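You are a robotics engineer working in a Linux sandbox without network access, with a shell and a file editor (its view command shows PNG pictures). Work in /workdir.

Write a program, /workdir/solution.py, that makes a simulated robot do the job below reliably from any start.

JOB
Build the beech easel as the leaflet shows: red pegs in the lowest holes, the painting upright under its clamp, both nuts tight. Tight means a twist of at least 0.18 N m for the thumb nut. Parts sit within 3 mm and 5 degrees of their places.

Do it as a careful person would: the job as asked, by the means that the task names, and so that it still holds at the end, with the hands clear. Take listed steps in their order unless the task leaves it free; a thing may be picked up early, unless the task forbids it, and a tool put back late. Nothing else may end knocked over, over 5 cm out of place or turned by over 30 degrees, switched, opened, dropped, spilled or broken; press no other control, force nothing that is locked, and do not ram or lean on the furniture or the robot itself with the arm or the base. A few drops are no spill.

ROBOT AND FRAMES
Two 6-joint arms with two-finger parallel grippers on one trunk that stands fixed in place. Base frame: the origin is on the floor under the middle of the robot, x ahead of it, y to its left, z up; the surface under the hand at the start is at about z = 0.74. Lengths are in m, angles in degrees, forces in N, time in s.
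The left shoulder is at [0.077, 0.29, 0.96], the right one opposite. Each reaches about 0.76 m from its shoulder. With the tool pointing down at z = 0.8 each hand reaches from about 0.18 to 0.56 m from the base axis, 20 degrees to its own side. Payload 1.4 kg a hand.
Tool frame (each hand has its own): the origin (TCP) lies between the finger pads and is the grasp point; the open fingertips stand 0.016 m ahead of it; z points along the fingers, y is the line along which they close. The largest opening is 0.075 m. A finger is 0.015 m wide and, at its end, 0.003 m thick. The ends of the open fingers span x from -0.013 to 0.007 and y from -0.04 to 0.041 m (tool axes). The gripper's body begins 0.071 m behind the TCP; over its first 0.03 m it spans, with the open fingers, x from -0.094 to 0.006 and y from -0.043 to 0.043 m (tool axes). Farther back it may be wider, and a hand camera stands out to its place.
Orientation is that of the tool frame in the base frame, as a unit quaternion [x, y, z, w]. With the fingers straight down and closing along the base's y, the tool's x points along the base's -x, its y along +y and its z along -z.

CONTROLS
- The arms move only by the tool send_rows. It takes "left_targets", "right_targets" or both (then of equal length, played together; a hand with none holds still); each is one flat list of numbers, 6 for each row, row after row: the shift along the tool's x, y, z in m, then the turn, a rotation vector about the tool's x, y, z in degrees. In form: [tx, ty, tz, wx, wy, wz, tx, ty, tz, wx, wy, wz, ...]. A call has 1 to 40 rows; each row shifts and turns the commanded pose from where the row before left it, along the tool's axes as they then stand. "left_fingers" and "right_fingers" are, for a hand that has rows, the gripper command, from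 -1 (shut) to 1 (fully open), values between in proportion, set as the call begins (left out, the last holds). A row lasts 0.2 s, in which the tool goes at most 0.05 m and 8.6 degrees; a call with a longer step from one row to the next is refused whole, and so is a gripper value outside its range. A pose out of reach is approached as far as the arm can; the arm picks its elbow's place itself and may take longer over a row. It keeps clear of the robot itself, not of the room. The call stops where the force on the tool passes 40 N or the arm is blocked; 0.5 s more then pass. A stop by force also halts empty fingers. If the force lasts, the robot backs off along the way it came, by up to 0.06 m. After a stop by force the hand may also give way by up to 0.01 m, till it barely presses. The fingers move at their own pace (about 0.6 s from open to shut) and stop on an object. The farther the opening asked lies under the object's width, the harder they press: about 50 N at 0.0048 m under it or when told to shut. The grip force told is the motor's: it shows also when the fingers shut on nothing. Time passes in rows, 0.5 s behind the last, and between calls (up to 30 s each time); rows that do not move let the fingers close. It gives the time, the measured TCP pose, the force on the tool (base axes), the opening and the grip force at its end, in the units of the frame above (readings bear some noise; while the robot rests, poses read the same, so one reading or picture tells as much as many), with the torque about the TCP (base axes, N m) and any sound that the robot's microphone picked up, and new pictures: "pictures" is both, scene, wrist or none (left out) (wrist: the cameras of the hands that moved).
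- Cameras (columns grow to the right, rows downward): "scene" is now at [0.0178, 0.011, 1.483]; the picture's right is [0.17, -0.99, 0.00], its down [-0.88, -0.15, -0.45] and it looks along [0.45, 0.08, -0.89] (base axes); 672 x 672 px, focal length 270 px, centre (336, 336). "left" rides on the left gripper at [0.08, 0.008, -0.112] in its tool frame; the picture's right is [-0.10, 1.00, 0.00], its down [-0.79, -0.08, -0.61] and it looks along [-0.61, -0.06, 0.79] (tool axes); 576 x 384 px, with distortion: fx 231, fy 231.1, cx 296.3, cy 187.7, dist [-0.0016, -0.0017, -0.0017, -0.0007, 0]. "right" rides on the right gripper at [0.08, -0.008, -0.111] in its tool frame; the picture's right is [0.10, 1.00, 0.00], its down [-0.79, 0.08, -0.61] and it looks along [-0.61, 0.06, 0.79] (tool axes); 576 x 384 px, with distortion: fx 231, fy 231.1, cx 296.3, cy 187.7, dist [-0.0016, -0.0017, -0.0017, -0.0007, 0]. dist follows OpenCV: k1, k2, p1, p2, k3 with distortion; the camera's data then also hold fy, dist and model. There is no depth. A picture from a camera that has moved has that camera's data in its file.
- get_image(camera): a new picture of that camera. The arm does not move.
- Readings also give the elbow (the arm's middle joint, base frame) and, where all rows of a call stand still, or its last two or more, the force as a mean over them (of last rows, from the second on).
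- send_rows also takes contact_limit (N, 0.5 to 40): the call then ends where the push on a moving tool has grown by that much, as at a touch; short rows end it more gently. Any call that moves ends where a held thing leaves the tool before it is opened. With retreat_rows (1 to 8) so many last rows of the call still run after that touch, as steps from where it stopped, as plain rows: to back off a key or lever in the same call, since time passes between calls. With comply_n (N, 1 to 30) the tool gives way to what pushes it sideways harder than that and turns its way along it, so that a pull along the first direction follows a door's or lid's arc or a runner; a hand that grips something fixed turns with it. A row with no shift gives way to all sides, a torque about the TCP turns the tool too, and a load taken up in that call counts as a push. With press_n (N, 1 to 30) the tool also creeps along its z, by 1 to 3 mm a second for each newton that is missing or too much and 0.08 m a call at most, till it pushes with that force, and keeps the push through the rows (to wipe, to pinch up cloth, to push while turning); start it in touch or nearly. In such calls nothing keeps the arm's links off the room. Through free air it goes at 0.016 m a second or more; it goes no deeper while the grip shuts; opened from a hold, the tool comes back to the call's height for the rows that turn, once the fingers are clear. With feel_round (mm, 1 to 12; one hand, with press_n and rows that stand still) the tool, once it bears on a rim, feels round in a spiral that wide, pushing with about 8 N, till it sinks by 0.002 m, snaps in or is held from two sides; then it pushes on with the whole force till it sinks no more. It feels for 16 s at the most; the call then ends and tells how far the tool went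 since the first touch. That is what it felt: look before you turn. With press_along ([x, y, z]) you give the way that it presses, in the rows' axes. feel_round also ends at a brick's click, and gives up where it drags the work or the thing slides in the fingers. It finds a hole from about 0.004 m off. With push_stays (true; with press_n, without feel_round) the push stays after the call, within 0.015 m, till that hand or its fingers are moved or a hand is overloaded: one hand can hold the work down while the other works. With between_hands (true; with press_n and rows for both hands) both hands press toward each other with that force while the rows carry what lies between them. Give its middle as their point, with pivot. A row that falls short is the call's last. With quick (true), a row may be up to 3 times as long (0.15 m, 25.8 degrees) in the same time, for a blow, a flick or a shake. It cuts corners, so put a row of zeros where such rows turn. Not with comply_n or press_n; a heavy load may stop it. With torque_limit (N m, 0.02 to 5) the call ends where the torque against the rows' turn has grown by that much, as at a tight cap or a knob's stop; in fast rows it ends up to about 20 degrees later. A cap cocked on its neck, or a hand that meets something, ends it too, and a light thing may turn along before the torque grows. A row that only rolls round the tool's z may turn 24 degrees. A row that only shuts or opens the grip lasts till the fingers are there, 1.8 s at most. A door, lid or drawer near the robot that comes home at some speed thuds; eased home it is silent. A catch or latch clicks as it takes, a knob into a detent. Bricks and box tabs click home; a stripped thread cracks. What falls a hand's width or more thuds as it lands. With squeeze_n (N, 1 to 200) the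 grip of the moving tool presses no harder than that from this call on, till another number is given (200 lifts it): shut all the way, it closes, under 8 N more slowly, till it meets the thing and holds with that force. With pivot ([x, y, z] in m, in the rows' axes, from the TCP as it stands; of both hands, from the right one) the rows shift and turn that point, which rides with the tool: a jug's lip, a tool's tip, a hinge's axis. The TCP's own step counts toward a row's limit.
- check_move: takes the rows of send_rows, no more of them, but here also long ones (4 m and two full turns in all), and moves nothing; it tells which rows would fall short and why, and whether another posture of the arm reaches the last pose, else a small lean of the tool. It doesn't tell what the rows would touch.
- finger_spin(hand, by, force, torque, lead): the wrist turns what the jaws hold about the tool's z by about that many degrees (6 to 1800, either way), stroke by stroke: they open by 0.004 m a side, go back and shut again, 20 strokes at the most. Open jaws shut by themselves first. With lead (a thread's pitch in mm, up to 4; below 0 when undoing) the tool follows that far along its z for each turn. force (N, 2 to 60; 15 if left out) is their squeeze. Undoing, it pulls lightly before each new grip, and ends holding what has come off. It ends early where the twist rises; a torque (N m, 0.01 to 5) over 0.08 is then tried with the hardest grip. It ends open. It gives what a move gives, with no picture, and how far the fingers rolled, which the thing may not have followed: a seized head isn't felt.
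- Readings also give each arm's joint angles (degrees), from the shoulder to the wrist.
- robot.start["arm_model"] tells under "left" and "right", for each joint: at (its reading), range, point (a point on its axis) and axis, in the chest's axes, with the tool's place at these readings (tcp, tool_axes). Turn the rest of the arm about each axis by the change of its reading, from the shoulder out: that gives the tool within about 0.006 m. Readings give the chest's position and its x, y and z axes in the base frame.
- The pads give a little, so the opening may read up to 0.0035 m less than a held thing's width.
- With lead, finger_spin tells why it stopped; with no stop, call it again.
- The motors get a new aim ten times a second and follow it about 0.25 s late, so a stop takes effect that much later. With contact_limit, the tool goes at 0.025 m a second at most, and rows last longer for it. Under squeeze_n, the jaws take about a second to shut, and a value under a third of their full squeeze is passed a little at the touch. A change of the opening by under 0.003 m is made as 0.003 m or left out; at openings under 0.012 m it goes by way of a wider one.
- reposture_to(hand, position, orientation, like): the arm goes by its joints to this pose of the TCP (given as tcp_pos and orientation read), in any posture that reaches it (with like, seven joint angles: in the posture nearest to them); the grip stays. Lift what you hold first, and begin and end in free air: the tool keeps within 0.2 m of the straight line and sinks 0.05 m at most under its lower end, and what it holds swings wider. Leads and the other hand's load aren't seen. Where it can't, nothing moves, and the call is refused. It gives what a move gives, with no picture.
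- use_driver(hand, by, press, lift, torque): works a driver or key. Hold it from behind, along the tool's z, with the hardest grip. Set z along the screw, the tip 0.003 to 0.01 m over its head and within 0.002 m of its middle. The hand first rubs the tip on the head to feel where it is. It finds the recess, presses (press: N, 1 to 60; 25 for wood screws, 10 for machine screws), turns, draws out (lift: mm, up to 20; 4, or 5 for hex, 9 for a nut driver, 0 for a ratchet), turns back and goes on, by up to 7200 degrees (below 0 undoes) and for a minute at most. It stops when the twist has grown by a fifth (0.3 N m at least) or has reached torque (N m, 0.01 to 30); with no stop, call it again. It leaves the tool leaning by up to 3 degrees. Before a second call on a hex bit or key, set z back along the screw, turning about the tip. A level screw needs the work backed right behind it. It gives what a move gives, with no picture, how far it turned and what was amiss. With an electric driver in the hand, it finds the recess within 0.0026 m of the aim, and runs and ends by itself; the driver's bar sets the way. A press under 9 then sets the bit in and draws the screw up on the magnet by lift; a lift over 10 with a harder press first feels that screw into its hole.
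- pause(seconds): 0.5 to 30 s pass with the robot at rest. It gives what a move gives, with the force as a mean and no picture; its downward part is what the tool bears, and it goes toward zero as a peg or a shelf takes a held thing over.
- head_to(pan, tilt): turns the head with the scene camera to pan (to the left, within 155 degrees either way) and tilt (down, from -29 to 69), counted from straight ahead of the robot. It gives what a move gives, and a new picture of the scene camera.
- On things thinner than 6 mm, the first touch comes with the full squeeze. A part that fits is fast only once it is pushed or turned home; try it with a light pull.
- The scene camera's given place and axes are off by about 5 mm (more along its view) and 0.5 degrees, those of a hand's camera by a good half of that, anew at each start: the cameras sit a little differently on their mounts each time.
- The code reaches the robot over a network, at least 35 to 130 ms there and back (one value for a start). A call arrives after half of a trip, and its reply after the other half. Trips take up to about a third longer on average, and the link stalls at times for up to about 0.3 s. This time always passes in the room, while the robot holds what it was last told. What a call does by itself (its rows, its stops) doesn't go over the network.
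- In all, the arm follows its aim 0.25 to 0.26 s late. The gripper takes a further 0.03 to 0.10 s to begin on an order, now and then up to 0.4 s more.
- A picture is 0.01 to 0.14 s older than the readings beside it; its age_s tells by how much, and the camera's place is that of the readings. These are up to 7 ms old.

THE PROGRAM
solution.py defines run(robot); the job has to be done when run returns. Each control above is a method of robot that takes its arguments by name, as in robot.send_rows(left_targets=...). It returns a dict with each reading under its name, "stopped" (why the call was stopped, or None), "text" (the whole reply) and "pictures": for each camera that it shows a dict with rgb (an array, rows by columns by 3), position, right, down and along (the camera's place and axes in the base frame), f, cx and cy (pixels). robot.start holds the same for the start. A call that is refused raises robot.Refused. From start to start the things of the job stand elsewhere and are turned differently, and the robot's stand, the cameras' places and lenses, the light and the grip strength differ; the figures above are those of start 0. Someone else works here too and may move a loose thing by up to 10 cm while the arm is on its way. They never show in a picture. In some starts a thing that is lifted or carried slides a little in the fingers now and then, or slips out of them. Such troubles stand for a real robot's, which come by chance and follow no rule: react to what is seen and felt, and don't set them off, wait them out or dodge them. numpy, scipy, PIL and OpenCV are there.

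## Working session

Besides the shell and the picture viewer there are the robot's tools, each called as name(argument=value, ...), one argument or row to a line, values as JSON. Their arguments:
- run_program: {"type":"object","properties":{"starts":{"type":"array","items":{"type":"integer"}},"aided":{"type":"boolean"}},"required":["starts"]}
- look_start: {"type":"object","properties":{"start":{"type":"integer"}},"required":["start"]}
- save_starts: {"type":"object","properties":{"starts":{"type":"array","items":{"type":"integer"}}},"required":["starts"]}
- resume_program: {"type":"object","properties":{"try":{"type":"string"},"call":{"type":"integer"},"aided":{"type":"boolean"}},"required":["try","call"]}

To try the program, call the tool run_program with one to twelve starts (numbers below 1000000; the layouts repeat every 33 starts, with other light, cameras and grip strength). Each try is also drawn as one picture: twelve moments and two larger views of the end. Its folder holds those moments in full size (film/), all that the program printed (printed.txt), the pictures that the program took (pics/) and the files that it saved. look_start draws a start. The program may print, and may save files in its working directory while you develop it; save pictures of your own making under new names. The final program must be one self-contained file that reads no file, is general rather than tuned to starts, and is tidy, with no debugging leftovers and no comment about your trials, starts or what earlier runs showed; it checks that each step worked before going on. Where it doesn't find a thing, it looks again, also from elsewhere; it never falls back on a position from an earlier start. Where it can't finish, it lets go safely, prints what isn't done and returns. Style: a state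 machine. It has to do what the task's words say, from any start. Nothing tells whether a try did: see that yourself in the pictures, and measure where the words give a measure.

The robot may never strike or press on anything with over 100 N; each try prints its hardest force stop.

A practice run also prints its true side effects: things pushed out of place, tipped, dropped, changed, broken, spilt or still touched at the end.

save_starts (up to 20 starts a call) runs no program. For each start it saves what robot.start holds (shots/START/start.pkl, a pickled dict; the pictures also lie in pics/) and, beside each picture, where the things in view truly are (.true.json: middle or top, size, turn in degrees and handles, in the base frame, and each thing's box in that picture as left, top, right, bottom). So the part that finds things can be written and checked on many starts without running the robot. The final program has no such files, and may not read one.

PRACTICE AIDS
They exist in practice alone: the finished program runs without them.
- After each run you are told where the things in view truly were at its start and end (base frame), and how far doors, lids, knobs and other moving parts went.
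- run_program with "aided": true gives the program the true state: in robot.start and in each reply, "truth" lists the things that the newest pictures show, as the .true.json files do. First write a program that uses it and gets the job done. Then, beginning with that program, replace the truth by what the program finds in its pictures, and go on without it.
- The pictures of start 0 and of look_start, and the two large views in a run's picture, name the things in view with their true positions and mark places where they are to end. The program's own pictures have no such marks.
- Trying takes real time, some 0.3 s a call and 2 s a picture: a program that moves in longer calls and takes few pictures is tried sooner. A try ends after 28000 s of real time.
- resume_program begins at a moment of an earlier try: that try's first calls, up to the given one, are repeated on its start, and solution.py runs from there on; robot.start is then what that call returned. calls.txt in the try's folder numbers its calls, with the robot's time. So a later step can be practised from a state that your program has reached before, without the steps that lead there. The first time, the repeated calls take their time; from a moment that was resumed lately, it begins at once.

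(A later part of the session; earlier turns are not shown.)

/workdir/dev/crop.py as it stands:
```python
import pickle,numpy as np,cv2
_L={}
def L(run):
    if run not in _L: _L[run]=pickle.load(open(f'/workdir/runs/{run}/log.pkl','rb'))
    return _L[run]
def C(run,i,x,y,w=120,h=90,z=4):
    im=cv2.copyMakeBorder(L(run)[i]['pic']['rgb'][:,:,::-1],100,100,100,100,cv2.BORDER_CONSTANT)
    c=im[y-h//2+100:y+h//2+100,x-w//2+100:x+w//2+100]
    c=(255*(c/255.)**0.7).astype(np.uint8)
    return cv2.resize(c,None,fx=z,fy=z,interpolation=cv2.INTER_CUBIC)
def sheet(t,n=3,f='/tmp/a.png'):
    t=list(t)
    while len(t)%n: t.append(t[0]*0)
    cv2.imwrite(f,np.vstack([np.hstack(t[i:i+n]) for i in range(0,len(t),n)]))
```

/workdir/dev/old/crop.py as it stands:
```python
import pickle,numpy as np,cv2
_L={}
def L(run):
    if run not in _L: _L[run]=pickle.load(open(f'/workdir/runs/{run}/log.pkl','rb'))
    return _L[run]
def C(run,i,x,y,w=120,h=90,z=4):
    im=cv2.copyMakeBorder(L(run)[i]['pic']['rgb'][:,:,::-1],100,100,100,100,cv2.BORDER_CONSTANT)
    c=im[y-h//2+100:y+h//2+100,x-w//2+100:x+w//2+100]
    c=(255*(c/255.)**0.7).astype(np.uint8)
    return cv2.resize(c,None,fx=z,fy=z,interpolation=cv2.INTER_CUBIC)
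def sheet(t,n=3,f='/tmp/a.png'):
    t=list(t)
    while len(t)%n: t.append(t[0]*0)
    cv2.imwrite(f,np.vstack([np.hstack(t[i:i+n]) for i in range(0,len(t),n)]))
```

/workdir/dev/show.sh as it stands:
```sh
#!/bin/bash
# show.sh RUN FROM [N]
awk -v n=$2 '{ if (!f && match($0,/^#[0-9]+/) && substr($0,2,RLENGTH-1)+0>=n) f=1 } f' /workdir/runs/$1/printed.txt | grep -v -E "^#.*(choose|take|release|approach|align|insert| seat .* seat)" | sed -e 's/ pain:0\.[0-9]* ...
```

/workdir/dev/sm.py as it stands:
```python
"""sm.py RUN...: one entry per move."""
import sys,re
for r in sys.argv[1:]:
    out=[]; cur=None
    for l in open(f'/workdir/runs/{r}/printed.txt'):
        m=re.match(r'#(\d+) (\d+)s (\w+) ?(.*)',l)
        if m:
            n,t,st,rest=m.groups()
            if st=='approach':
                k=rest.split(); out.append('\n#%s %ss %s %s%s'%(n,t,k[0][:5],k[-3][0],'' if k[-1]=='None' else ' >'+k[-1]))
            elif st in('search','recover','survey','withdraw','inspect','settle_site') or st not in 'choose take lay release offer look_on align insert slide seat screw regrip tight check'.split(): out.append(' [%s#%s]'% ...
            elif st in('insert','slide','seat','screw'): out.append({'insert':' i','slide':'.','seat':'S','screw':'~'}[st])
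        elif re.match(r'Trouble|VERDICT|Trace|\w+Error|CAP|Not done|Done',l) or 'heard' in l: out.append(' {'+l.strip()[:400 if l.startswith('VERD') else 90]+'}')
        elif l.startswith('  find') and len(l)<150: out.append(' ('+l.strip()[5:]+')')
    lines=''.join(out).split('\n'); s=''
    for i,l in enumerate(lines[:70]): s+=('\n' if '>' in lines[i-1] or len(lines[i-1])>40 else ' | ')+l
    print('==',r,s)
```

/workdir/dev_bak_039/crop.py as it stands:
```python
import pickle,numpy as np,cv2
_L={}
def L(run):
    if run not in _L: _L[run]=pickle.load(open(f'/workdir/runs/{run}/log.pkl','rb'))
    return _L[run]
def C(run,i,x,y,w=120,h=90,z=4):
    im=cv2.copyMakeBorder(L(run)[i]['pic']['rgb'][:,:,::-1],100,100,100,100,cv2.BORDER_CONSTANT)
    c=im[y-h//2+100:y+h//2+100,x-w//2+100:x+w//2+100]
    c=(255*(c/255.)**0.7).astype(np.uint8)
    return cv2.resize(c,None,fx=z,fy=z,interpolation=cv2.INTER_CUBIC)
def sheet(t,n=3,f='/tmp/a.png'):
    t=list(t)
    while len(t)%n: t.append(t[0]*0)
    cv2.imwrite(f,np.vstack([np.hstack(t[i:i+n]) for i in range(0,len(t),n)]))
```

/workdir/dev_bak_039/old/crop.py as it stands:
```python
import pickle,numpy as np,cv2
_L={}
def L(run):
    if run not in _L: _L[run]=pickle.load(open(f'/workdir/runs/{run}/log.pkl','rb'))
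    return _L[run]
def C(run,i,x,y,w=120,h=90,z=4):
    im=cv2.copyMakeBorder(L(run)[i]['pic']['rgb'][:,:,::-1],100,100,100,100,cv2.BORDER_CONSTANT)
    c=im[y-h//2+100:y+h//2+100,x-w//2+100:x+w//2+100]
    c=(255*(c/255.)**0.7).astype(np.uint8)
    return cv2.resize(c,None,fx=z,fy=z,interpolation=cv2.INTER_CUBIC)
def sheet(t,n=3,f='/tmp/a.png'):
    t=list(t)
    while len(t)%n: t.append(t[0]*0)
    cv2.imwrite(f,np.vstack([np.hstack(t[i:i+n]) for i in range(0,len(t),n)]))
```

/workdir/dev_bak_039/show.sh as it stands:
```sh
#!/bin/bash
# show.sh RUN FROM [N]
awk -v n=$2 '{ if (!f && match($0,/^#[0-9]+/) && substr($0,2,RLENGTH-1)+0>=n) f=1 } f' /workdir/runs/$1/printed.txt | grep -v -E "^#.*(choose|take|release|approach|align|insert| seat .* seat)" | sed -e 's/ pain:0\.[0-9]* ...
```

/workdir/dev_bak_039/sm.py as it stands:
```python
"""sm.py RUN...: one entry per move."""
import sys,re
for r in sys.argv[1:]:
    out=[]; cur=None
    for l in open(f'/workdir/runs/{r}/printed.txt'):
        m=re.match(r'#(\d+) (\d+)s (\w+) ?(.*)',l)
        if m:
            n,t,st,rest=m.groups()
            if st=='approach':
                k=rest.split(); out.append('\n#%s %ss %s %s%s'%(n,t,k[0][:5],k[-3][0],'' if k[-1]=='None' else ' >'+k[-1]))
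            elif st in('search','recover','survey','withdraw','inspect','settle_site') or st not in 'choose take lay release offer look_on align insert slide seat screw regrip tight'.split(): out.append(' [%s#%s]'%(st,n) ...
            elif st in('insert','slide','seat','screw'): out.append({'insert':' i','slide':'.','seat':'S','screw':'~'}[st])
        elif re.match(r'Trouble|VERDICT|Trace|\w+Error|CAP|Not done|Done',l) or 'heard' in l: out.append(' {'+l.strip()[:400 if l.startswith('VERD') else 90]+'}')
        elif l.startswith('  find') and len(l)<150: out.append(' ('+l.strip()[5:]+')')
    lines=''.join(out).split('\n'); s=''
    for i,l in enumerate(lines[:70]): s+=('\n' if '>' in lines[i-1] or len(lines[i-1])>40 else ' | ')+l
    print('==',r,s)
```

View /tmp/a.png

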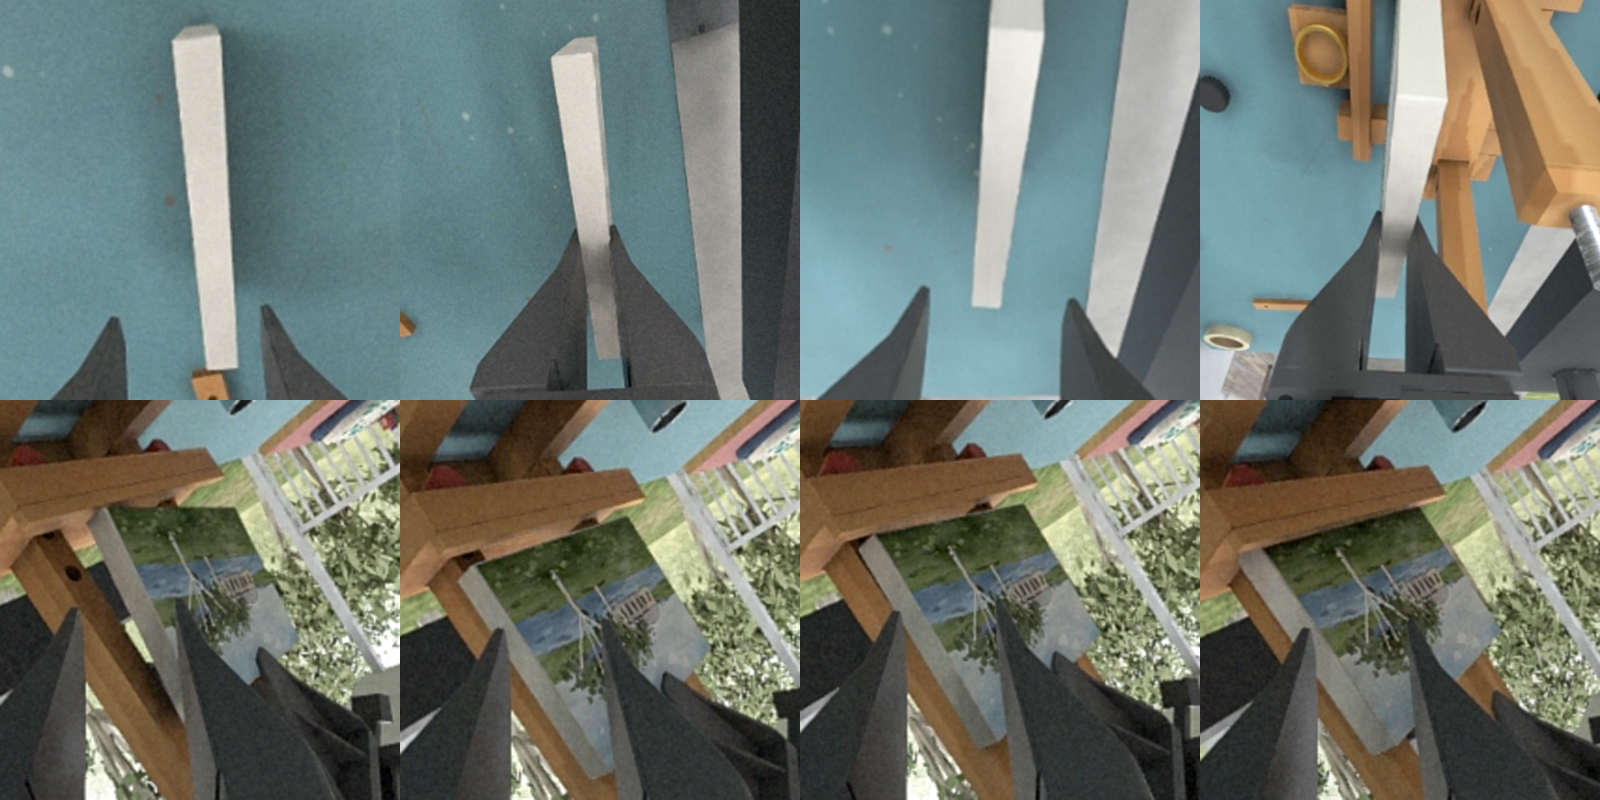

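```bash
cd /workdir/runs; ls -ld --time-style=full-iso 0* | awk '{print $9, substr($7,1,8)}' | tr '\n' ';' | cut -c1-3000; echo; tail -3 039_start5/calls.txt | cut -c1-200; nproc
```

```text
002_start1 09:24:30;004_start0 09:35:06;005_start1 09:37:57;006_start0 09:40:55;006_start1 09:40:59;007_start0 09:44:21;008_start0 09:48:55;009_start0 09:52:55;009_start1 09:53:14;010_start0 10:03:49;011_start0 10:24:24;012_start0 10:31:18;012_start1 10:31:37;012_start2 10:31:36;012_start3 10:31:19;012_start4 10:31:19;012_start5 10:31:19;013_start0 11:12:48;014_start0 11:18:11;014_start17 11:18:03;014_start19 11:17:58;014_start2 11:18:08;015_start0 11:21:04;016_start0 11:24:07;017_start0 11:28:51;018_start0 11:32:29;019_start0 11:35:45;020_start0 11:41:20;021_start0 12:26:22;022_start0 12:29:53;023_start0 12:31:34;024_start0 12:36:08;025_start0 18:03:49;026_start0 18:26:49;027_start0 18:52:36;028_start0 21:19:31;029_start1 21:22:36;029_start11 21:22:40;029_start19 21:22:06;029_start2 21:22:39;029_start21 21:22:39;029_start32 21:22:09;029_start6 21:22:08;029_start9 21:22:08;030_start0 21:45:00;031_start0 22:09:24;032_start0 22:31:45;033_start0 22:58:16;034_start0 23:05:35;035_start0 23:17:47;036_start0 23:29:22;037_start0 23:40:41;038_start1 00:40:58;038_start3 00:38:53;038_start4 00:04:31;038_start5 23:58:40;039_start1 02:24:51;039_start17 02:02:29;039_start4 01:46:39;039_start5 02:25:49;

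1003 2503.4 s send_rows
1004 2504.6 s send_rows
1005 2504.7 s get_image
2
```

```bash
cd /workdir/dev; cat grasps.py; python3 sm.py 039_start17 | tail -8 | cut -c1-400
```

```text
# ---------------------------------------------------------------- grasps

@dataclass
class Grasps:
    """Tool poses in a part's frame, with the width gripped, the fingers' overlap and a cost."""
    poses: np.ndarray
    width: np.ndarray
    overlap: np.ndarray
    cost: np.ndarray

    def __getitem__(self, which):
        return Grasps(self.poses[which], self.width[which], self.overlap[which], self.cost[which])


@functools.cache
def grasps_of(name, up):
    """The ways to take a part from above when its axis `up` (a tuple) points up."""
    kind, up = KINDS[name], np.array(up, float)
    upward = int(np.abs(up).argmax())
    pitch = np.r_[-55:56:5.0]
    rows = []
    for box, across, flip in itertools.product(np.array(kind.grips, float).reshape(-1, 3, 2) * MM, range(3), (1, -1)):
        width, along = np.ptp(box[across]), 3 - upward - across
        if across == upward or width > 0.06 or (kind.round and (across == 1 or flip < 0)):
            continue
        bottom, top = np.sort(box[upward] * up[upward])
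        tip = max(bottom + 0.003, top - 0.023)
        y = np.eye(3)[across] * flip
        level = at(np.zeros(3), np.c_[np.cross(y, -up), y, -up])
        inset = max(np.ptp(box[along]) / 2 - 0.008, 0)
        for offset in np.linspace(-inset, inset, 2 * int(inset / 0.009 + 0.5) + 1):
            point = box.mean(1) + np.eye(3)[along] * offset
            point[upward] = 0
            height = tip + 0.007 * np.cos(np.radians(pitch)) + 0.006 * np.abs(np.sin(np.radians(pitch)))
            poses = at(point + up * height[:, None]) @ level @ ry(pitch) @ shift(z=-0.009)
            cost = (np.square((point[along] - kind.spot[along]) / 0.045) + np.square(pitch / 35)
                    + 1.5 * (level[:3, 0] @ kind.view < -0.5) + 1.5 * (top - tip < 0.0091 < kind.shape.hi[2] - 0.006))
            overlap = ((kind.bulk * up[:, None]).max() - tip) / np.cos(np.radians(pitch))
            rows.append((poses, np.full(len(pitch), width), overlap, cost))
    if not rows:
        return None
    grasps = Grasps(*[np.concatenate(column) for column in zip(*rows)])
    lying = resting(kind, tuple(up))
    room, _ = hand_room('left', lying @ grasps.poses, grasps.width, Obstacles().add_part(kind, lying))
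    return grasps[np.isfinite(room_cost(room))]


def hand_room(hand, poses, width, obstacles, table_z=TABLE_Z, slack=(0.014, 0.009)):
    """The room that the opened hand has at some poses, and by how much it is best opened there."""
    room = np.zeros((len(slack), len(poses)))
    for w, (k, extra) in itertools.product(np.unique(width), enumerate(slack)):
        balls = hand_balls(hand, min(w + extra, FULL_OPENING))
        for some in np.array_split(np.nonzero(width == w)[0], len(poses) // 200 + 1):
            if len(some):
                placed = carried(poses[some], balls)
                room[k, some] = np.minimum(obstacles.clearance(placed), over_table(placed, table_z) * 2)
    return room.max(0), np.array(slack)[room.argmax(0)]


def room_cost(room):
    return np.where(room > 0.0028, np.square(np.maximum(0.007 - room, 0) / 0.003), np.inf)


def reach_cost(hand, poses, offset):
    """Poses (..., n, 4, 4) that an arm is to pass through: what it costs that they are near its limits."""
    q = ik(hand, poses)
    margin = joint_margin(q - offset).min(-1)
    smooth = np.nan_to_num(np.abs(np.diff(q, axis=-2)).max((-1, -2), initial=0), nan=99) < 50
    stretch = np.square(np.maximum(62 - q[..., 2].min(-1), 0) / 18)
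    return np.where((margin > 3) & smooth, np.square(np.maximum(12 - margin, 0) / 7) + stretch, np.inf)


def span_cost(hand, poses):
    """The cost of fitting a part far from the shoulder, where the arm moves more coarsely."""
    return np.square(np.maximum(norm(poses[..., :2, 3] - SHOULDER[hand][:2]) - 0.3, 0) / 0.12)


def seats_before(kind, seat):
    """The parts that may be on the easel when this one goes on, with their seats."""
    return [(other, T) for other in ORDER[:ORDER.index(kind) + 1] for k, T in enumerate(other.seats)
            if other is not kind or k != seat]


@dataclass
class Fittings:
    """Ways to put a part in its seat: grasp, spin, the tool's poses on the way (easel's frame), cost, opening."""
    grasp: np.ndarray
    spin: np.ndarray
    poses: np.ndarray
    cost: np.ndarray
    slack: np.ndarray


@functools.cache
def fittings_of(name, up, seat, hand):
    kind, grasps = KINDS[name], grasps_of(name, up)
    spin, grasp = [a.ravel() for a in np.indices((len(kind.spins), len(grasps.cost)))]
    seated = kind.seats[seat] @ kind.spins[spin] @ grasps.poses[grasp]
    obstacles, with_part = Obstacles(), Obstacles().add_part(kind, kind.seats[seat])
    for other, T in seats_before(kind, seat):
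        obstacles.add_part(other, T)
    with_part.boxes += obstacles.boxes
    room, slack = hand_room(hand, seated, grasps.width[grasp], with_part, 0.0)
    keep = np.isfinite(room_cost(room)) & ((seated[:, 2, 2] < -0.75) | (name != 'nut'))
    spin, grasp, seated, room, slack = spin[keep], grasp[keep], seated[keep], room[keep], slack[keep]
    way = [at(-kind.way_in * back) @ seated for back in steps(0, kind.entry + HOVER, 0.015)]
    out = seated @ shift(z=-grasps.overlap[grasp] - 0.006)
    for poses in way[1:] + [out]:
        room = np.minimum(room, hand_room(hand, poses, grasps.width[grasp], obstacles, 0.0, (0.012,))[0] + 0.001)
    cost = room_cost(room) + grasps.cost[grasp] * (3 if name == 'nut' else 1)
    keep = np.isfinite(cost)
    last = [about(kind.seats[seat][:3, 3], rz(-turn)) @ seated for turn in (30, 60, 90)] if name == 'nut' else [out]
    poses = np.stack([way[-1], way[len(way) // 2], seated] + last, 1)
    return Fittings(grasp[keep], spin[keep], poses[keep], cost[keep], slack[keep])

#48 159s foot r | #60 199s foot l >1 i i i i i.S
#127 350s foot r [rake#130] [search#134] (scene foot:0.97@[ 0.59 -0.05] up[0 0 1])
#137 387s foot r | #148 430s foot l >0 i [withdraw#172] i i.S
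#204 565s dippe l >0 i [withdraw#227] i [withdraw#241] i i i i.S
#310 814s uprig l >1 i.S
#346 916s uprig l | #356 945s uprig l >0 i.S
#388 1039s peg l >1 i.S
#421 1137s peg r | #433 1174s peg l >0 i [withdraw#458] i [withdraw#471] i [withdraw#485] i [withdraw#499] i [withdraw#513] i [withdraw#525] i [withdraw#539] i [withdraw#552] {Trouble: the peg does not go in.} [recover#553] {Trouble: no free way for the left arm.} [recover#555] {Trouble: no free way for the left arm.} [recover#557] {Trouble: no free way for the left arm.} [recover#559] {Trouble: n
```

```bash
cd /workdir/dev; ./show.sh 039_start17 433 34; python3 - <<'E'
import pickle
L=pickle.load(open('/workdir/runs/039_start17/log.pkl','rb'))['looks']
print([(l[0],l[1][0]) for l in L if 430<l[0]<475])
E
```

```text
  look#435 peg:0.74 err [ 0.5  1.  -0. ] sill [ 4. -1.  0.]
  look#436 peg:0.78 cup:0.38 err [ 0.6  1.1 -0.1] sill [ 4. -1.  0.]
  settle 0.6 [-0.2  0.5 -0.1 -0.2 -0.1  0.2]
  look#439 peg:0.81 err [ 0.8  1.5 -0.9] sill [ 4. -1.  0.]
#439 1197s offer peg left seat 0
  look#441 peg:0.36 ledg:0.40 err [-0.5  0.1 -1. ] sill [ 4. -1.  0.]
#441 1209s look_on peg left seat 0
  eye2#443 err [-1.   0.4 -1.3] sill [ 5. -1.  0.]
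  look#445 peg:0.36 err [-0.1  0.6 -1.2] sill [ 4. -1.  0.]
  eye2#446 err [-0.1  0.6 -1.2] sill [ 4. -1.  0.]
   #450 r1 -2.2 -24 -0 / 0 0 15  at -1.8 -24.2 -0.7 / -0.5 -0.4 14.9  F 0 -0 -1
   #452 r1 -2.2 -20.3 -0 / 0 0 15  at -0.1 -20.5 0.7 / 0.1 -1.2 14.9  F 1 -0 0
   #454 r1 2.5 -18 0 / 0 0 15  at 0.8 -19 0.7 / 0.1 -1.4 14.8  F -1 0 1
   #455 r1 2 -16 0 / 0 0 7.5  at -0.7 -19 -0 / -0.5 0.8 7.6  F 0 -0 -0
   #456 r1 0.5 -13 0 / 0 0 0  at -3.1 -16.1 0.5 / -0.5 0.9 0.3  F 0 -1 -0
  look#457 upri:0.38 ledg:0.33 head:0.34 err [-0.7  1.3 -1.4] sill [3. 0. 0.]
  eye2#458 err [-0.7  1.2 -1.5] sill [ 4. -0. -0.]
   #458 r1 SEEN h=21.4  at -5.1 -21.3 -1 / -0.6 0.9 1.7  F 0 0 0
#458 1254s withdraw peg left seat 0
#459 1262s offer peg left seat 0
  look#461 upri:0.38 err [ 0.2  0.5 -1.4] sill [ 4. -0. -0.]
  eye2#462 err [ 0.4  0.7 -1.4] sill [4. 0. 0.]
   #463 r0 -0 -24 -2.2 / -15 0 0  at 0.6 -24.8 -1.6 / -14.4 -0.3 -0.1  F 1 -0 1
   #465 r0 -0 -20.3 -2.2 / -15 0 0  at 0.2 -20.8 -2.6 / -15 -0.3 -0.2  F 0 -0 0
   #467 r0 0 -18 2.5 / -15 0 0  at 0.3 -20.1 1.6 / -13 -0.3 -0.1  F 0 -1 -0
   #468 r0 0 -16 2 / -7.5 0 0  at 0.9 -19.5 0.3 / -8.2 -0.3 0.1  F 1 -0 -1
   #469 r0 0 -13 0.5 / 0 0 0  at -0.4 -17.4 -0.2 / -0.6 -0.3 0.5  F 1 -1 -0
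  look#470 ledg:0.35 head:0.34 err [ 0.9  1.7 -1.2] sill [4. 0. 0.]
  eye2#471 err [ 0.9  1.8 -1.2] sill [ 4.  0. -0.]
   #471 r0 SEEN h=20.7  at -0.9 -20.7 -1.7 / -0.6 -0.4 1.2  F -0 -2 -0
#471 1285s withdraw peg left seat 0
#472 1293s offer peg left seat 0
  look#474 upri:0.37 err [ 0.6  0.8 -2. ] sill [ 4.  0. -0.]
  eye2#475 err [ 0.6  0.8 -2. ] sill [ 4.  0. -0.]
[(431, 'r'), (435, 'l'), (436, 'l'), (439, 'l'), (441, 'l'), (443, 'r'), (445, 'l'), (446, 'r'), (457, 'l'), (458, 'r'), (461, 'l'), (462, 'r'), (470, 'l'), (471, 'r'), (474, 'l')]
```

```bash
cd /workdir/dev; python3 view.py 039_start17 439 443 445 446
```

```text
(no output)
```

View /tmp/a.png

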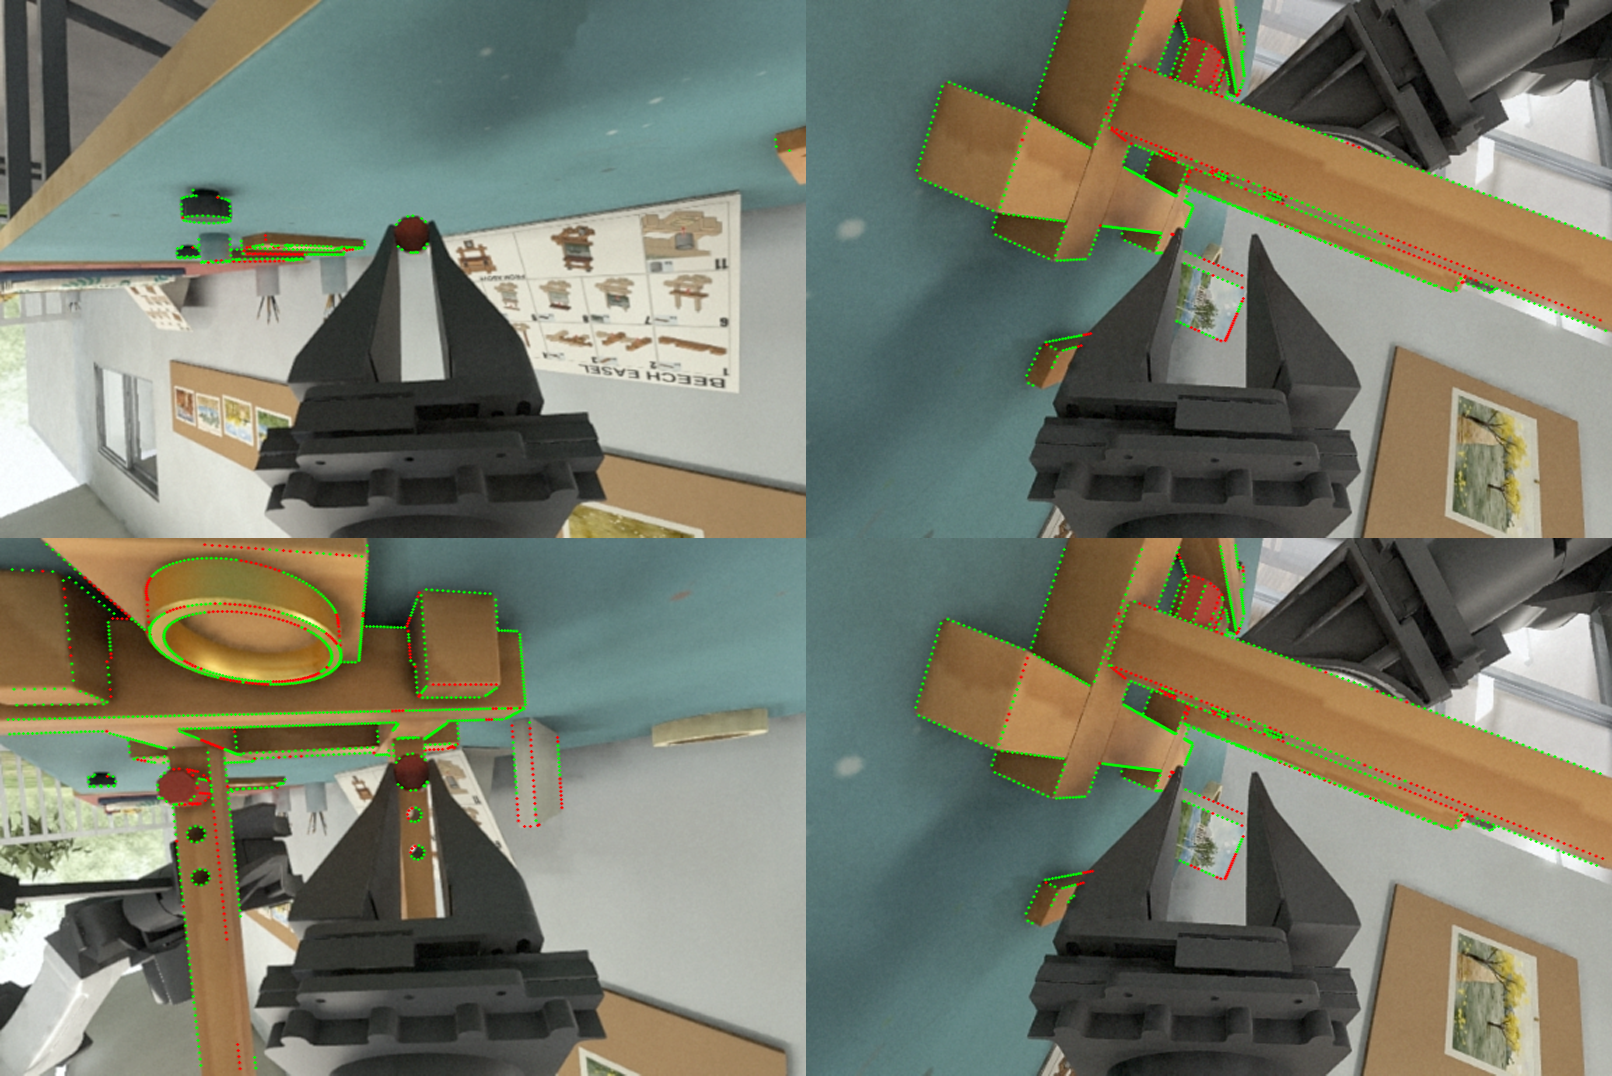

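```bash
cd /workdir/dev; python3 sm.py 039_start4 | cut -c1-330; grep -E "^  (look|eye2)" ../runs/039_start4/printed.txt | cut -c1-120 | awk 'NR%2==0' | head -90
```

```text
== 039_start4 
 [survey#0] (scene foot:0.97@[ 0.45 -0.24] up[0 0 1] upri:0.92@[0.49 0.12] up[ 0 -1  0] peg:0.97@[0.38 0.04] up[0 0 1] nut:0.97@[ 0.32 -0.38] up[0 0 1]) [settle_site#5]
#5 13s ledge r | #16 64s nut r | #26 92s nut r | #37 117s sill r >0
#49 153s foot r >1 {Trouble: the right arm stopped: stopped in row 9 (right hand): the held thing left the too} [recover#55] [search#57] (scene foot:0.92@[ 0.42 -0.33] up[0 0 1])
#59 182s foot r (right foot:0.87@[ 0.44 -0.34] up[0 0 1])
#70 212s foot r >1 i i.S
#115 319s foot r | #126 352s foot r >0 {Trouble: the right arm stopped: stopped in row 5 (right hand): the held thing left the too} [recover#134] [search#136] (scene foot:0.97@[ 0.55 -0.23] up[0 0 1])
#138 385s foot r >0 (right foot:0.88@[ 0.47 -0.25] up[0 0 1])
#140 396s foot r >0 {Trouble: the right arm stopped: stopped in row 5 (right hand): the held thing left the too} [recover#145] [search#147] (scene foot:0.98@[ 0.48 -0.26] up[0 0 1])
#149 419s foot r >0 i i i i i i [withdraw#240] i i.S [let_go#273]
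#279 696s dippe r >0 i [withdraw#303] i [withdraw#319] i [withdraw#333] i [withdraw#348] i [withdraw#364] i [withdraw#377] {Trouble: the dipper rail does not go in.} [recover#378] {Trouble: the right arm stopped: out of reach.} [recover#381] {Trouble: the right arm stopped: out of reach.} {VERDICT foot 1,0,0 | foot -2,0,0}
  look#6 ledg:0.82 
  look#11 ledg:0.79 
  look#16 ledg:0.85 
  look#18 nut:0.76 
  look#22 nut:0.77 
  look#27 nut:0.81 
  look#32 nut:0.80 
  look#37 nut:0.73 
  look#40 sill:0.94 
  look#45 sill:0.84 
  look#50 foot:0.94 err [-2.8  2.   0. ] sill [-13. -11.   0.]
  look#54 foot:0.90 err [-2.3  1.7  0.8] sill [-13. -11.   0.]
  look#60 foot:0.58 err [ -1.7   1.  -15. ] sill [-13. -11.   0.]
  look#61 foot:0.44 err [ -7.3   7.3 -15. ] sill [-13. -11.   0.]
  look#66 foot:0.85 err [-2.2  0.7  0.5] sill [-13. -11.   0.]
  look#71 foot:0.95 err [-1.6  2.7 -0. ] sill [-13. -11.   0.]
  look#77 foot:0.90 err [-2.4  1.2  1.1] sill [-13. -11.   0.]
  eye2#80 foot:0.46 err [-1.1 -2.  -0.2] sill [-13. -11.   0.]
  eye2#83 foot:0.42 err [-1.  -2.  -0.2] sill [-13. -11.   0.]
  eye2#96 foot:0.54 err [-0.  -1.8  0.3] sill [-13. -11.   0.]
  eye2#99 foot:0.54 err [-0.5 -1.3  0.2] sill [-13. -11.   0.]
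  eye2#107 foot:0.46 err [-0.5 -1.2  0.1] sill [-13. -11.   0.]
  eye2#109 foot:0.42 err [-1.1 -0.7  0.1] sill [-13. -10.  -0.]
  eye2#113 foot:0.35 err [-1.1 -0.6 -0. ] sill [-13. -10.   0.]
  look#117 foot:0.94 pain:0.38 err [-8.9  4.9 -0. ] sill [-15.  -9.   0.]
  look#122 foot:0.87 upri:0.40 err [-3.6  4.3 -0.2] sill [-15.  -9.   0.]
  look#128 foot:0.95 err [-2.3  4.8 -0. ] sill [-15.  -9.   0.]
  look#138 cup:0.38 
  look#140 foot:0.00 
  look#141 foot:0.93 err [-2.5  3.   0. ] sill [-15.  -9.  -0.]
  look#149 cup:0.38 
  look#151 foot:0.95 err [-3.1  2.7  0. ] sill [-15.  -9.  -0.]
  look#156 foot:0.86 err [-1.9  1.1 -0.3] sill [-15.  -9.  -0.]
  look#160 foot:0.89 err [-1.4  1.3  0.4] sill [-15.  -9.  -0.]
  look#171 foot:0.89 err [-1.6  1.2 -0.5] sill [-16. -10.  -0.]
  look#174 foot:0.89 err [-1.6  1.3 -0.2] sill [-16. -10.  -0.]
  look#184 foot:0.89 err [-0.9  0.8 -0.8] sill [-15.  -9.  -0.]
  look#187 foot:0.89 err [-1.5  0.5  0.7] sill [-16. -10.  -0.]
  look#197 foot:0.91 err [-0.8  1.  -0.6] sill [-14.  -9.  -0.]
  look#200 foot:0.87 err [-3.3  1.7  0.2] sill [-17. -11.  -2.]
  look#211 foot:0.85 err [-2.   1.1 -0.2] sill [-17. -10.  -1.]
  look#214 foot:0.87 err [-3.4  1.8 -3.1] sill [ -8. -12.  -2.]
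  look#225 foot:0.88 err [-0.3  0.3 -1.4] sill [-17.  -8.  -1.]
  look#228 foot:0.86 err [-2.2  2.4 -2.7] sill [-13. -12.  -2.]
  look#239 foot:0.90 err [-2.5 -1.8  5.2] sill [-20. -11.  -1.]
  look#243 foot:0.80 err [-1.8  0.5  2.2] sill [-16. -11.   0.]
  look#254 foot:0.87 err [-2.5  0.6  1.1] sill [-15. -11.   0.]
  look#257 foot:0.88 err [-2.3 -0.1  1. ] sill [-15. -10.  -0.]
  look#266 foot:0.89 err [-2.2  0.2 -0.3] sill [-14. -10.  -0.]
  look#268 foot:0.89 err [-1.6  0.1 -0.5] sill [-14. -10.  -0.]
  look#270 foot:0.88 err [-1.4  0.2 -0.7] sill [-14. -10.  -0.]
  look#272 foot:0.89 err [-1.2  0.3 -0.9] sill [-15. -10.  -0.]
  look#276 foot:0.90 err [-1.5  0.5 -0.1] sill [-14. -10.  -0.]
  look#281 dipp:0.75 pain:0.35 err [-6.8 -0.8  0.2] sill [-15. -10.  -0.]
  look#286 dipp:0.56 pain:0.30 err [-7.1 -0.4  0.6] sill [-16.  -9.  -0.]
  eye2#289 dipp:0.46 err [-2.5 -0.9  0.2] sill [-16.  -9.  -0.]
  eye2#292 dipp:0.50 err [-2.8 -0.4  0.4] sill [-16.  -9.  -0.]
  eye2#303 dipp:0.60 cup:0.39 err [-3.1 -1.8  0.3] sill [-16.  -9.  -0.]
  eye2#307 dipp:0.51 err [-3.6 -1.9  0.8] sill [-16.  -9.  -0.]
  eye2#319 dipp:0.62 err [-3.4 -0.8  0.4] sill [-17.  -8.  -0.]
  eye2#323 foot:0.04 dipp:0.48 err [ 0.5 -4.9  4.6] sill [-12. -11.  -4.]
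  eye2#333 dipp:0.51 err [-3.4 -0.7  0.2] sill [-16.  -9.   0.]
  eye2#337 dipp:0.48 err [-4.  -1.4  1.2] sill [-17. -10.  -0.]
  eye2#348 dipp:0.59 err [-3.1 -1.6  0.8] sill [-16.  -9.  -0.]
  eye2#352 dipp:0.51 err [-3.8 -3.6  1. ] sill [-16. -11.  -0.]
  eye2#364 dipp:0.53 err [-3.8 -1.3  0.4] sill [-17. -10.  -0.]
  eye2#368 dipp:0.49 err [-4.5 -1.5  0.9] sill [-17.  -9.  -0.]
  eye2#377 dipp:0.56 err [-3.9 -1.7  0.5] sill [-17.  -9.  -0.]
```

```bash
cd /workdir/dev; python3 view.py 039_start4 160 291 292 171; grep -E "look#(1|2|3|4|5) " ../runs/039_start4/printed.txt | head; head -12 ../runs/039_start4/printed.txt | cut -c1-300
```

```text
  look#5  
#0 0s survey 
  look#5  
  find scene sill:0.98 foot:0.96 foot:LOST dipp:0.96 upri:0.95 upri:LOST peg:0.97 peg:LOST ledg:0.98 pain:0.91 clam:0.97 head:0.99 nut:0.98 nut:LOST cup:0.76
  find scene foot:0.97@[ 0.45 -0.24] up[0 0 1] upri:0.92@[0.49 0.12] up[ 0 -1  0] peg:0.97@[0.38 0.04] up[0 0 1] nut:0.97@[ 0.32 -0.38] up[0 0 1]
#5 13s settle_site 
#5 13s choose 
#5 13s approach ledge right seat None
  look#6 ledg:0.82 
  look#7 ledg:0.84 
#7 45s take ledge right seat None
  settle 3.7 0.8 [-0.7  0.2 -0.3  0.   0.  -0. ]
  look#11 ledg:0.79 
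```

View /tmp/a.png

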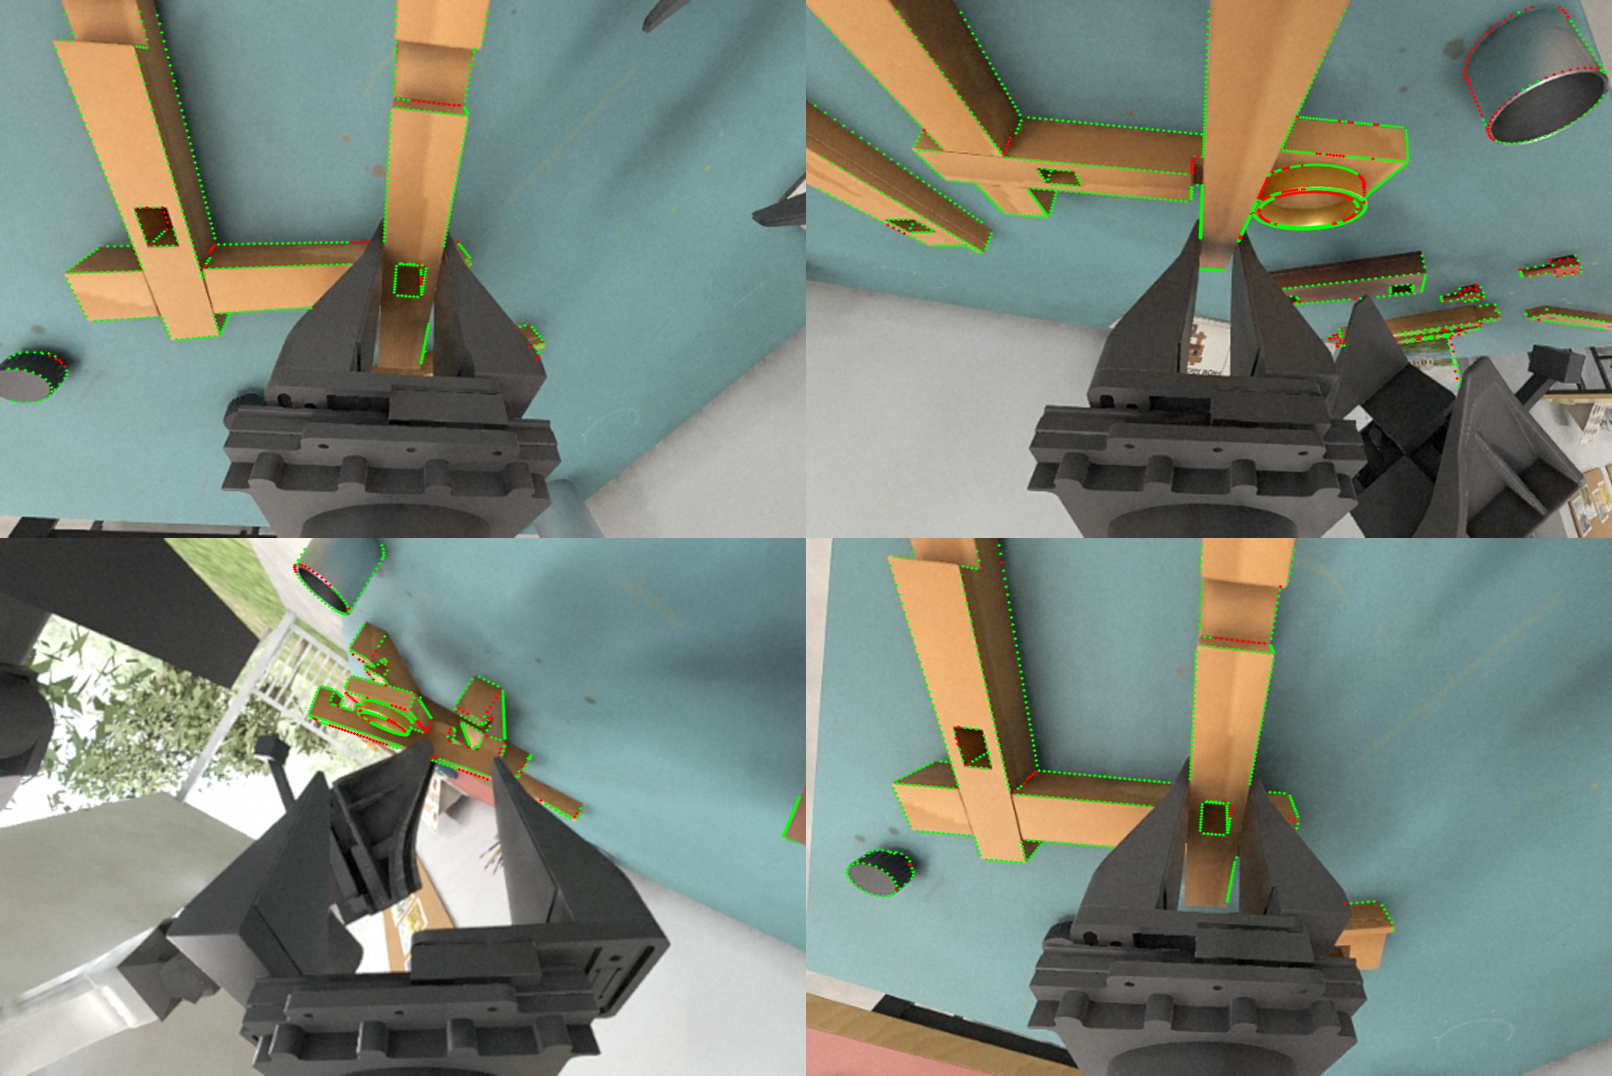

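```bash
cd /workdir/dev; ./show.sh 039_start4 149 175 | grep -v -E "^  (look|eye2|settle)" | cut -c1-110
```

```text
#155 437s offer foot right seat 0
#156 441s look_on foot right seat 0
   #163 r0 -3.5 5 31 / -10 12 0  at -2.6 5.8 30.6 / -9.3 13.1 0  F 0 -1 -2
   #164 r0 -3.5 5 25.8 / -10 12 0  at -3.9 5 26.1 / -9 14 0.3  F 0 0 -1
   #167 r0 4 5 25.8 / -10 12 0  at 3.4 4.5 25.7 / -9.2 12.6 0.2  F -1 -0 -0
   #169 r0 3.5 5 20 / -10 9.6 0  at 0.7 6.7 22.9 / -6.2 9.8 0.3  F 0 0 2
   #170 r0 0 5 17 / -10 -0 -0  at 3.3 7.4 16.8 / -9.5 -0.7 0.2  F 1 -1 -1
   #172 r0 SEEN h=14.5  at -0.1 9 16.9 / -9.2 -0.5 0.2  F -0 -0 -1
   #177 r0 0 4 16.4 / -10 -0 -0  at 0.4 4.4 17 / -9.2 -1.6 -0.2  F 1 -0 -1
   #180 r0 0 -4 16.4 / -10 0 1  at -0.4 -2.8 16.7 / -11 -0.7 1  F 2 -1 -0
   #182 r0 0 -3.5 9.5 / -8 0 1.5  at -1 0.2 13 / -9.4 -0.1 1.5  F 1 -0 3
   #183 r0 0 0 6 / 0 0 1.5  at -1.9 0.5 13 / 0.4 0.5 1.7  F -0 -0 4
   #185 r0 SEEN h=14.7  at -0.1 3.4 14.6 / 0.6 0.2 0.5  F 2 -1 4
   #191 r0 0 4 16.4 / -10 -0 -0  at 0.5 5.8 17 / -8.1 -1.6 -0.1  F 1 -0 -0
   #193 r0 0 -4 16.4 / -10 0 1  at 0.1 -3.4 16.2 / -11.8 1 1.1  F -1 0 -1
   #195 r0 0 -3.5 9.5 / -8 0 1.5  at -0.1 -0.4 13.5 / -7.5 0.4 1.4  F 0 -0 2
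   #196 r0 0 0 6 / 0 0 1.5  at -1.1 -0.3 13 / -0.1 0.5 1.6  F 1 0 3
   #198 r0 SEEN h=13.9  at -0.4 0.3 14 / -0.2 0.5 0.2  F -0 -0 4
   #204 r0 0 4 16.4 / -10 -0 -0  at -0.9 5.5 17.4 / -7.8 -1.8 -0  F 0 -1 -0
   #207 r0 0 -4 16.4 / -10 0 1  at -0.8 0.2 15 / -9.1 -1 1.1  F 1 1 -0
   #209 r0 0 -3.5 9.5 / -8 0 1.5  at -1.3 -2.2 11.1 / -8.7 -0 1.5  F 1 -2 2
   #210 r0 0 0 6 / 0 0 1.5  at -1.5 -0.3 10 / -0.3 0.6 1.5  F 2 -0 2
   #212 r0 SEEN h=15.3  at -1.9 0.4 14 / 5.3 0.5 2.8  F 1 -1 1
   #218 r0 0 4 16.4 / -10 -0 -0  at -2.5 0.6 17.9 / -8.7 -0.6 0  F -0 0 1
   #221 r0 0 -4 16.4 / -10 0 1  at -2.2 -0.8 17.3 / -8.7 0.1 1  F 1 -1 1
   #223 r0 0 -3.5 9.5 / -8 0 1.5  at -2.4 -3.7 12 / -8.3 1.1 1.4  F -1 -0 2
   #224 r0 0 0 6 / 0 0 1.5  at -3.7 -0.1 12.2 / -0.1 1 1.4  F -0 -1 3
   #226 r0 SEEN h=15.3  at -2 -0.3 13.9 / 5.6 0.3 2.4  F 1 1 3
   #232 r0 0 4 16.4 / -10 -0 -0  at -2.5 -0.1 18 / -9.5 0.1 -0  F -0 -0 0
   #235 r0 0 -4 16.4 / -10 0 1  at -2.4 -1.9 17.2 / -9.7 0.7 0.7  F 1 -0 1
   #237 r0 0 -3.5 9.5 / -8 0 1.5  at -1.8 -3 12.7 / -8.8 0.5 1.7  F 0 -0 2
   #238 r0 0 0 6 / 0 0 1.5  at -2.2 -0.7 11.9 / -0.2 1.1 1.6  F -1 -1 3
   #240 r0 SEEN h=15.5  at -3.4 -0.1 14.3 / 5 0.1 2  F 1 0 3
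#240 611s withdraw foot right seat 0
#241 616s offer foot right seat 0
   #245 r1 3.5 5 31 / -10 -12 0  at 3.5 5.3 30.7 / -9 -12 0.1  F -2 1 -1
   #248 r1 3.5 5 25.8 / -10 -12 0  at 2.6 4.9 25.1 / -9.7 -10.2 0.1  F -1 1 -1
   #250 r1 -4 5 25.8 / -10 -12 0  at -3 5.1 25.9 / -8.3 -10.7 0.2  F -0 1 -1
   #252 r1 -3.5 5 20 / -10 -9.6 0  at -0.6 3.8 22.9 / -8.4 -10.1 0  F -0 1 1
   #253 r1 0 5 17 / -10 -0 -0  at -0.7 4.7 14.8 / -10.2 0.4 -0.5  F 0 1 -0
   #255 r1 SEEN h=12.2  at -0.6 4.9 14.8 / -10.3 0.2 -0.9  F -0 -1 -1
   #259 r1 0 4 16.4 / -10 -0 -0  at 0.4 4 15.8 / -11.1 1 0.1  F 0 1 -1
   #262 r1 0 -4 16.4 / -10 0 1  at 0.5 -3.3 16.2 / -11.1 -1.1 0.7  F 1 -1 1
   #264 r1 0 -3.5 9.5 / -8 0 1.5  at -0.4 -2 12.8 / -10.9 0.2 1.2  F 1 0 2
   #265 r1 0 0 6 / 0 0 1.5  at -0.3 -0.8 3.1 / -0.2 0 1.9  F -1 0 -1
   #267 r1 SEEN h=3.0  at -1.1 -0.9 2.9 / 0.2 0 0.3  F 1 -0 -1
#267 663s slide foot right seat 0
   #269 r1 SEEN h=2.7  at -0.8 -0.8 2.7 / 0.3 0 0.3  F 1 0 1
   #271 r1 SEEN h=2.5  at -0.7 -0.6 2.5 / 0.4 -0 0.2  F 1 -1 3
   #273 r1 SEEN h=3.3  at -0.3 -0.6 3.3 / 0.7 -0.3 0.2  F 3 -3 3
#273 673s let_go foot right seat 0
#276 680s check foot right seat 0
#286 717s offer dipper rail right seat 0
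#287 723s look_on dipper rail right seat 0
   #293 r0 -4 -6 33 / -0 -12 -0  at -4.9 -6.2 33.2 / 0.1 -12.4 0.1  F 0 -0 -0
   #296 r0 -4 -6 27.1 / -0 -12 -0  at -3.4 -7.3 27.5 / -0.4 -13 0.2  F 0 0 -1
   #299 r0 4 -6 27.1 / -0 -12 -0  at 2.1 -7.4 27.3 / -2 -13.1 0.4  F -0 1 -1
   #301 r0 3.5 -6 18 / -0 -8 -0  at -2 -5.7 26.1 / -0.1 -6.7 0.3  F 4 -3 8
   #303 r0 SEEN h=37.0  at -1.1 -4.7 25.9 / -0.3 -6.4 -0.6  F 3 -2 7
#303 761s withdraw dipper rail right seat 0
#304 766s offer dipper rail right seat 0
   #309 r0 -4 -6 33 / -0 -12 -0  at -5.3 -5.9 33.3 / -1.5 -11.1 0.4  F 0 -0 -0
   #312 r0 -4 -6 27.1 / -0 -12 -0  at -2.7 -5.2 27.6 / 0.3 -13.4 -0.2  F 1 -0 -1
   #315 r0 4 -6 27.1 / -0 -12 -0  at 2.8 -6 27.6 / -1.5 -13.2 0.4  F 0 -0 -0
   #317 r0 3.5 -6 18 / -0 -8 -0  at -1.5 -7 23.6 / 2.7 -8.8 0.1  F 2 -1 3
   #319 r0 SEEN h=36.8  at 0.6 -7.2 22.2 / 2.4 -8.5 -0.3  F 1 0 2
#319 793s withdraw dipper rail right seat 0
#320 798s offer dipper rail right seat 0
   #325 r0 -4 -6 33 / -0 -12 -0  at -2.3 -6.1 32.3 / 0.8 -11 -0.4  F 0 1 -2
   #327 r0 -4 -6 27.1 / -0 -12 -0  at -3.7 -5.9 26.8 / -0.1 -10.6 -0.3  F 0 -1 -2
   #329 r0 4 -6 27.1 / -0 -12 -0  at 4.9 -5.5 26.7 / 0.1 -12.4 -0  F -1 0 -1
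   #331 r0 3.5 -6 18 / -0 -8 -0  at -2.9 -5.6 21.4 / 0.9 -7.1 0.5  F -0 -0 0
   #333 r0 SEEN h=39.3  at 1 -2.5 27.3 / 0.6 -6.9 -0  F 0 0 0
#333 821s withdraw dipper rail right seat 0
#334 825s offer dipper rail right seat 0
   #339 r0 -4 -6 33 / -0 -12 -0  at -5 -6.2 33 / -1.3 -11.5 0.4  F 1 -1 -2
   #341 r0 -4 -6 27.1 / -0 -12 -0  at -3.9 -5.6 27.6 / -0.5 -12.9 -0.2  F -0 -0 -0
   #344 r0 4 -6 27.1 / -0 -12 -0  at 4.1 -7 26.8 / -2.2 -13.3 0.4  F -0 1 -1
   #346 r0 3.5 -6 18 / -0 -8 -0  at 1 -7.7 22.4 / -0.1 -7.4 0.4  F 1 -1 4
   #348 r0 SEEN h=34.3  at 1 -8.1 21.6 / -0.3 -7.3 -0.9  F 0 -1 2
#348 849s withdraw dipper rail right seat 0
#349 853s offer dipper rail right seat 0
   #354 r1 4 -6 33 / 0 12 0  at 3.3 -5.3 34.7 / 1.9 10.5 0.3  F -1 1 -3
   #357 r1 4 -6 27.1 / 0 12 0  at 3.4 -6.6 27.7 / 0.4 11.2 0  F -0 -0 -0
   #360 r1 -4 -6 27.1 / 0 12 0  at -1.6 -6.1 27.2 / 1.4 10.3 -0.2  F 0 -1 -0
   #362 r1 -3.5 -6 18 / 0 8 0  at -4.6 -5.3 19.2 / 2.1 9.5 -0.1  F -0 1 -1
   #364 r1 SEEN h=31.0  at 0.9 -4.2 26.6 / 1.4 2.5 0.5  F -1 1 -1
#364 882s withdraw dipper rail right seat 0
#365 887s offer dipper rail right seat 0
   #370 r0 -4 -6 33 / -0 -12 -0  at -5.3 -5.7 33.5 / -0.8 -11.3 0.3  F 0 -0 -1
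   #371 r0 -4 -6 27.1 / -0 -12 -0  at -4.4 -5.9 27 / -1 -11.9 0.2  F 0 -1 -1
   #373 r0 4 -6 27.1 / -0 -12 -0  at 3.1 -6.4 27.3 / -0.2 -11.7 0.3  F 1 0 -1
   #375 r0 3.5 -6 18 / -0 -8 -0  at -7 -4.2 26.4 / 2.1 -7.5 0.6  F 1 -1 4
   #377 r0 SEEN h=38.8  at -5.5 -5 26.3 / 1.7 -7.2 0.4  F 2 -1 3
#377 910s withdraw dipper rail right seat 0
Trouble: the dipper rail does not go in.
#378 913s recover dipper rail right seat 0
#380 916s lay dipper rail right seat None
```

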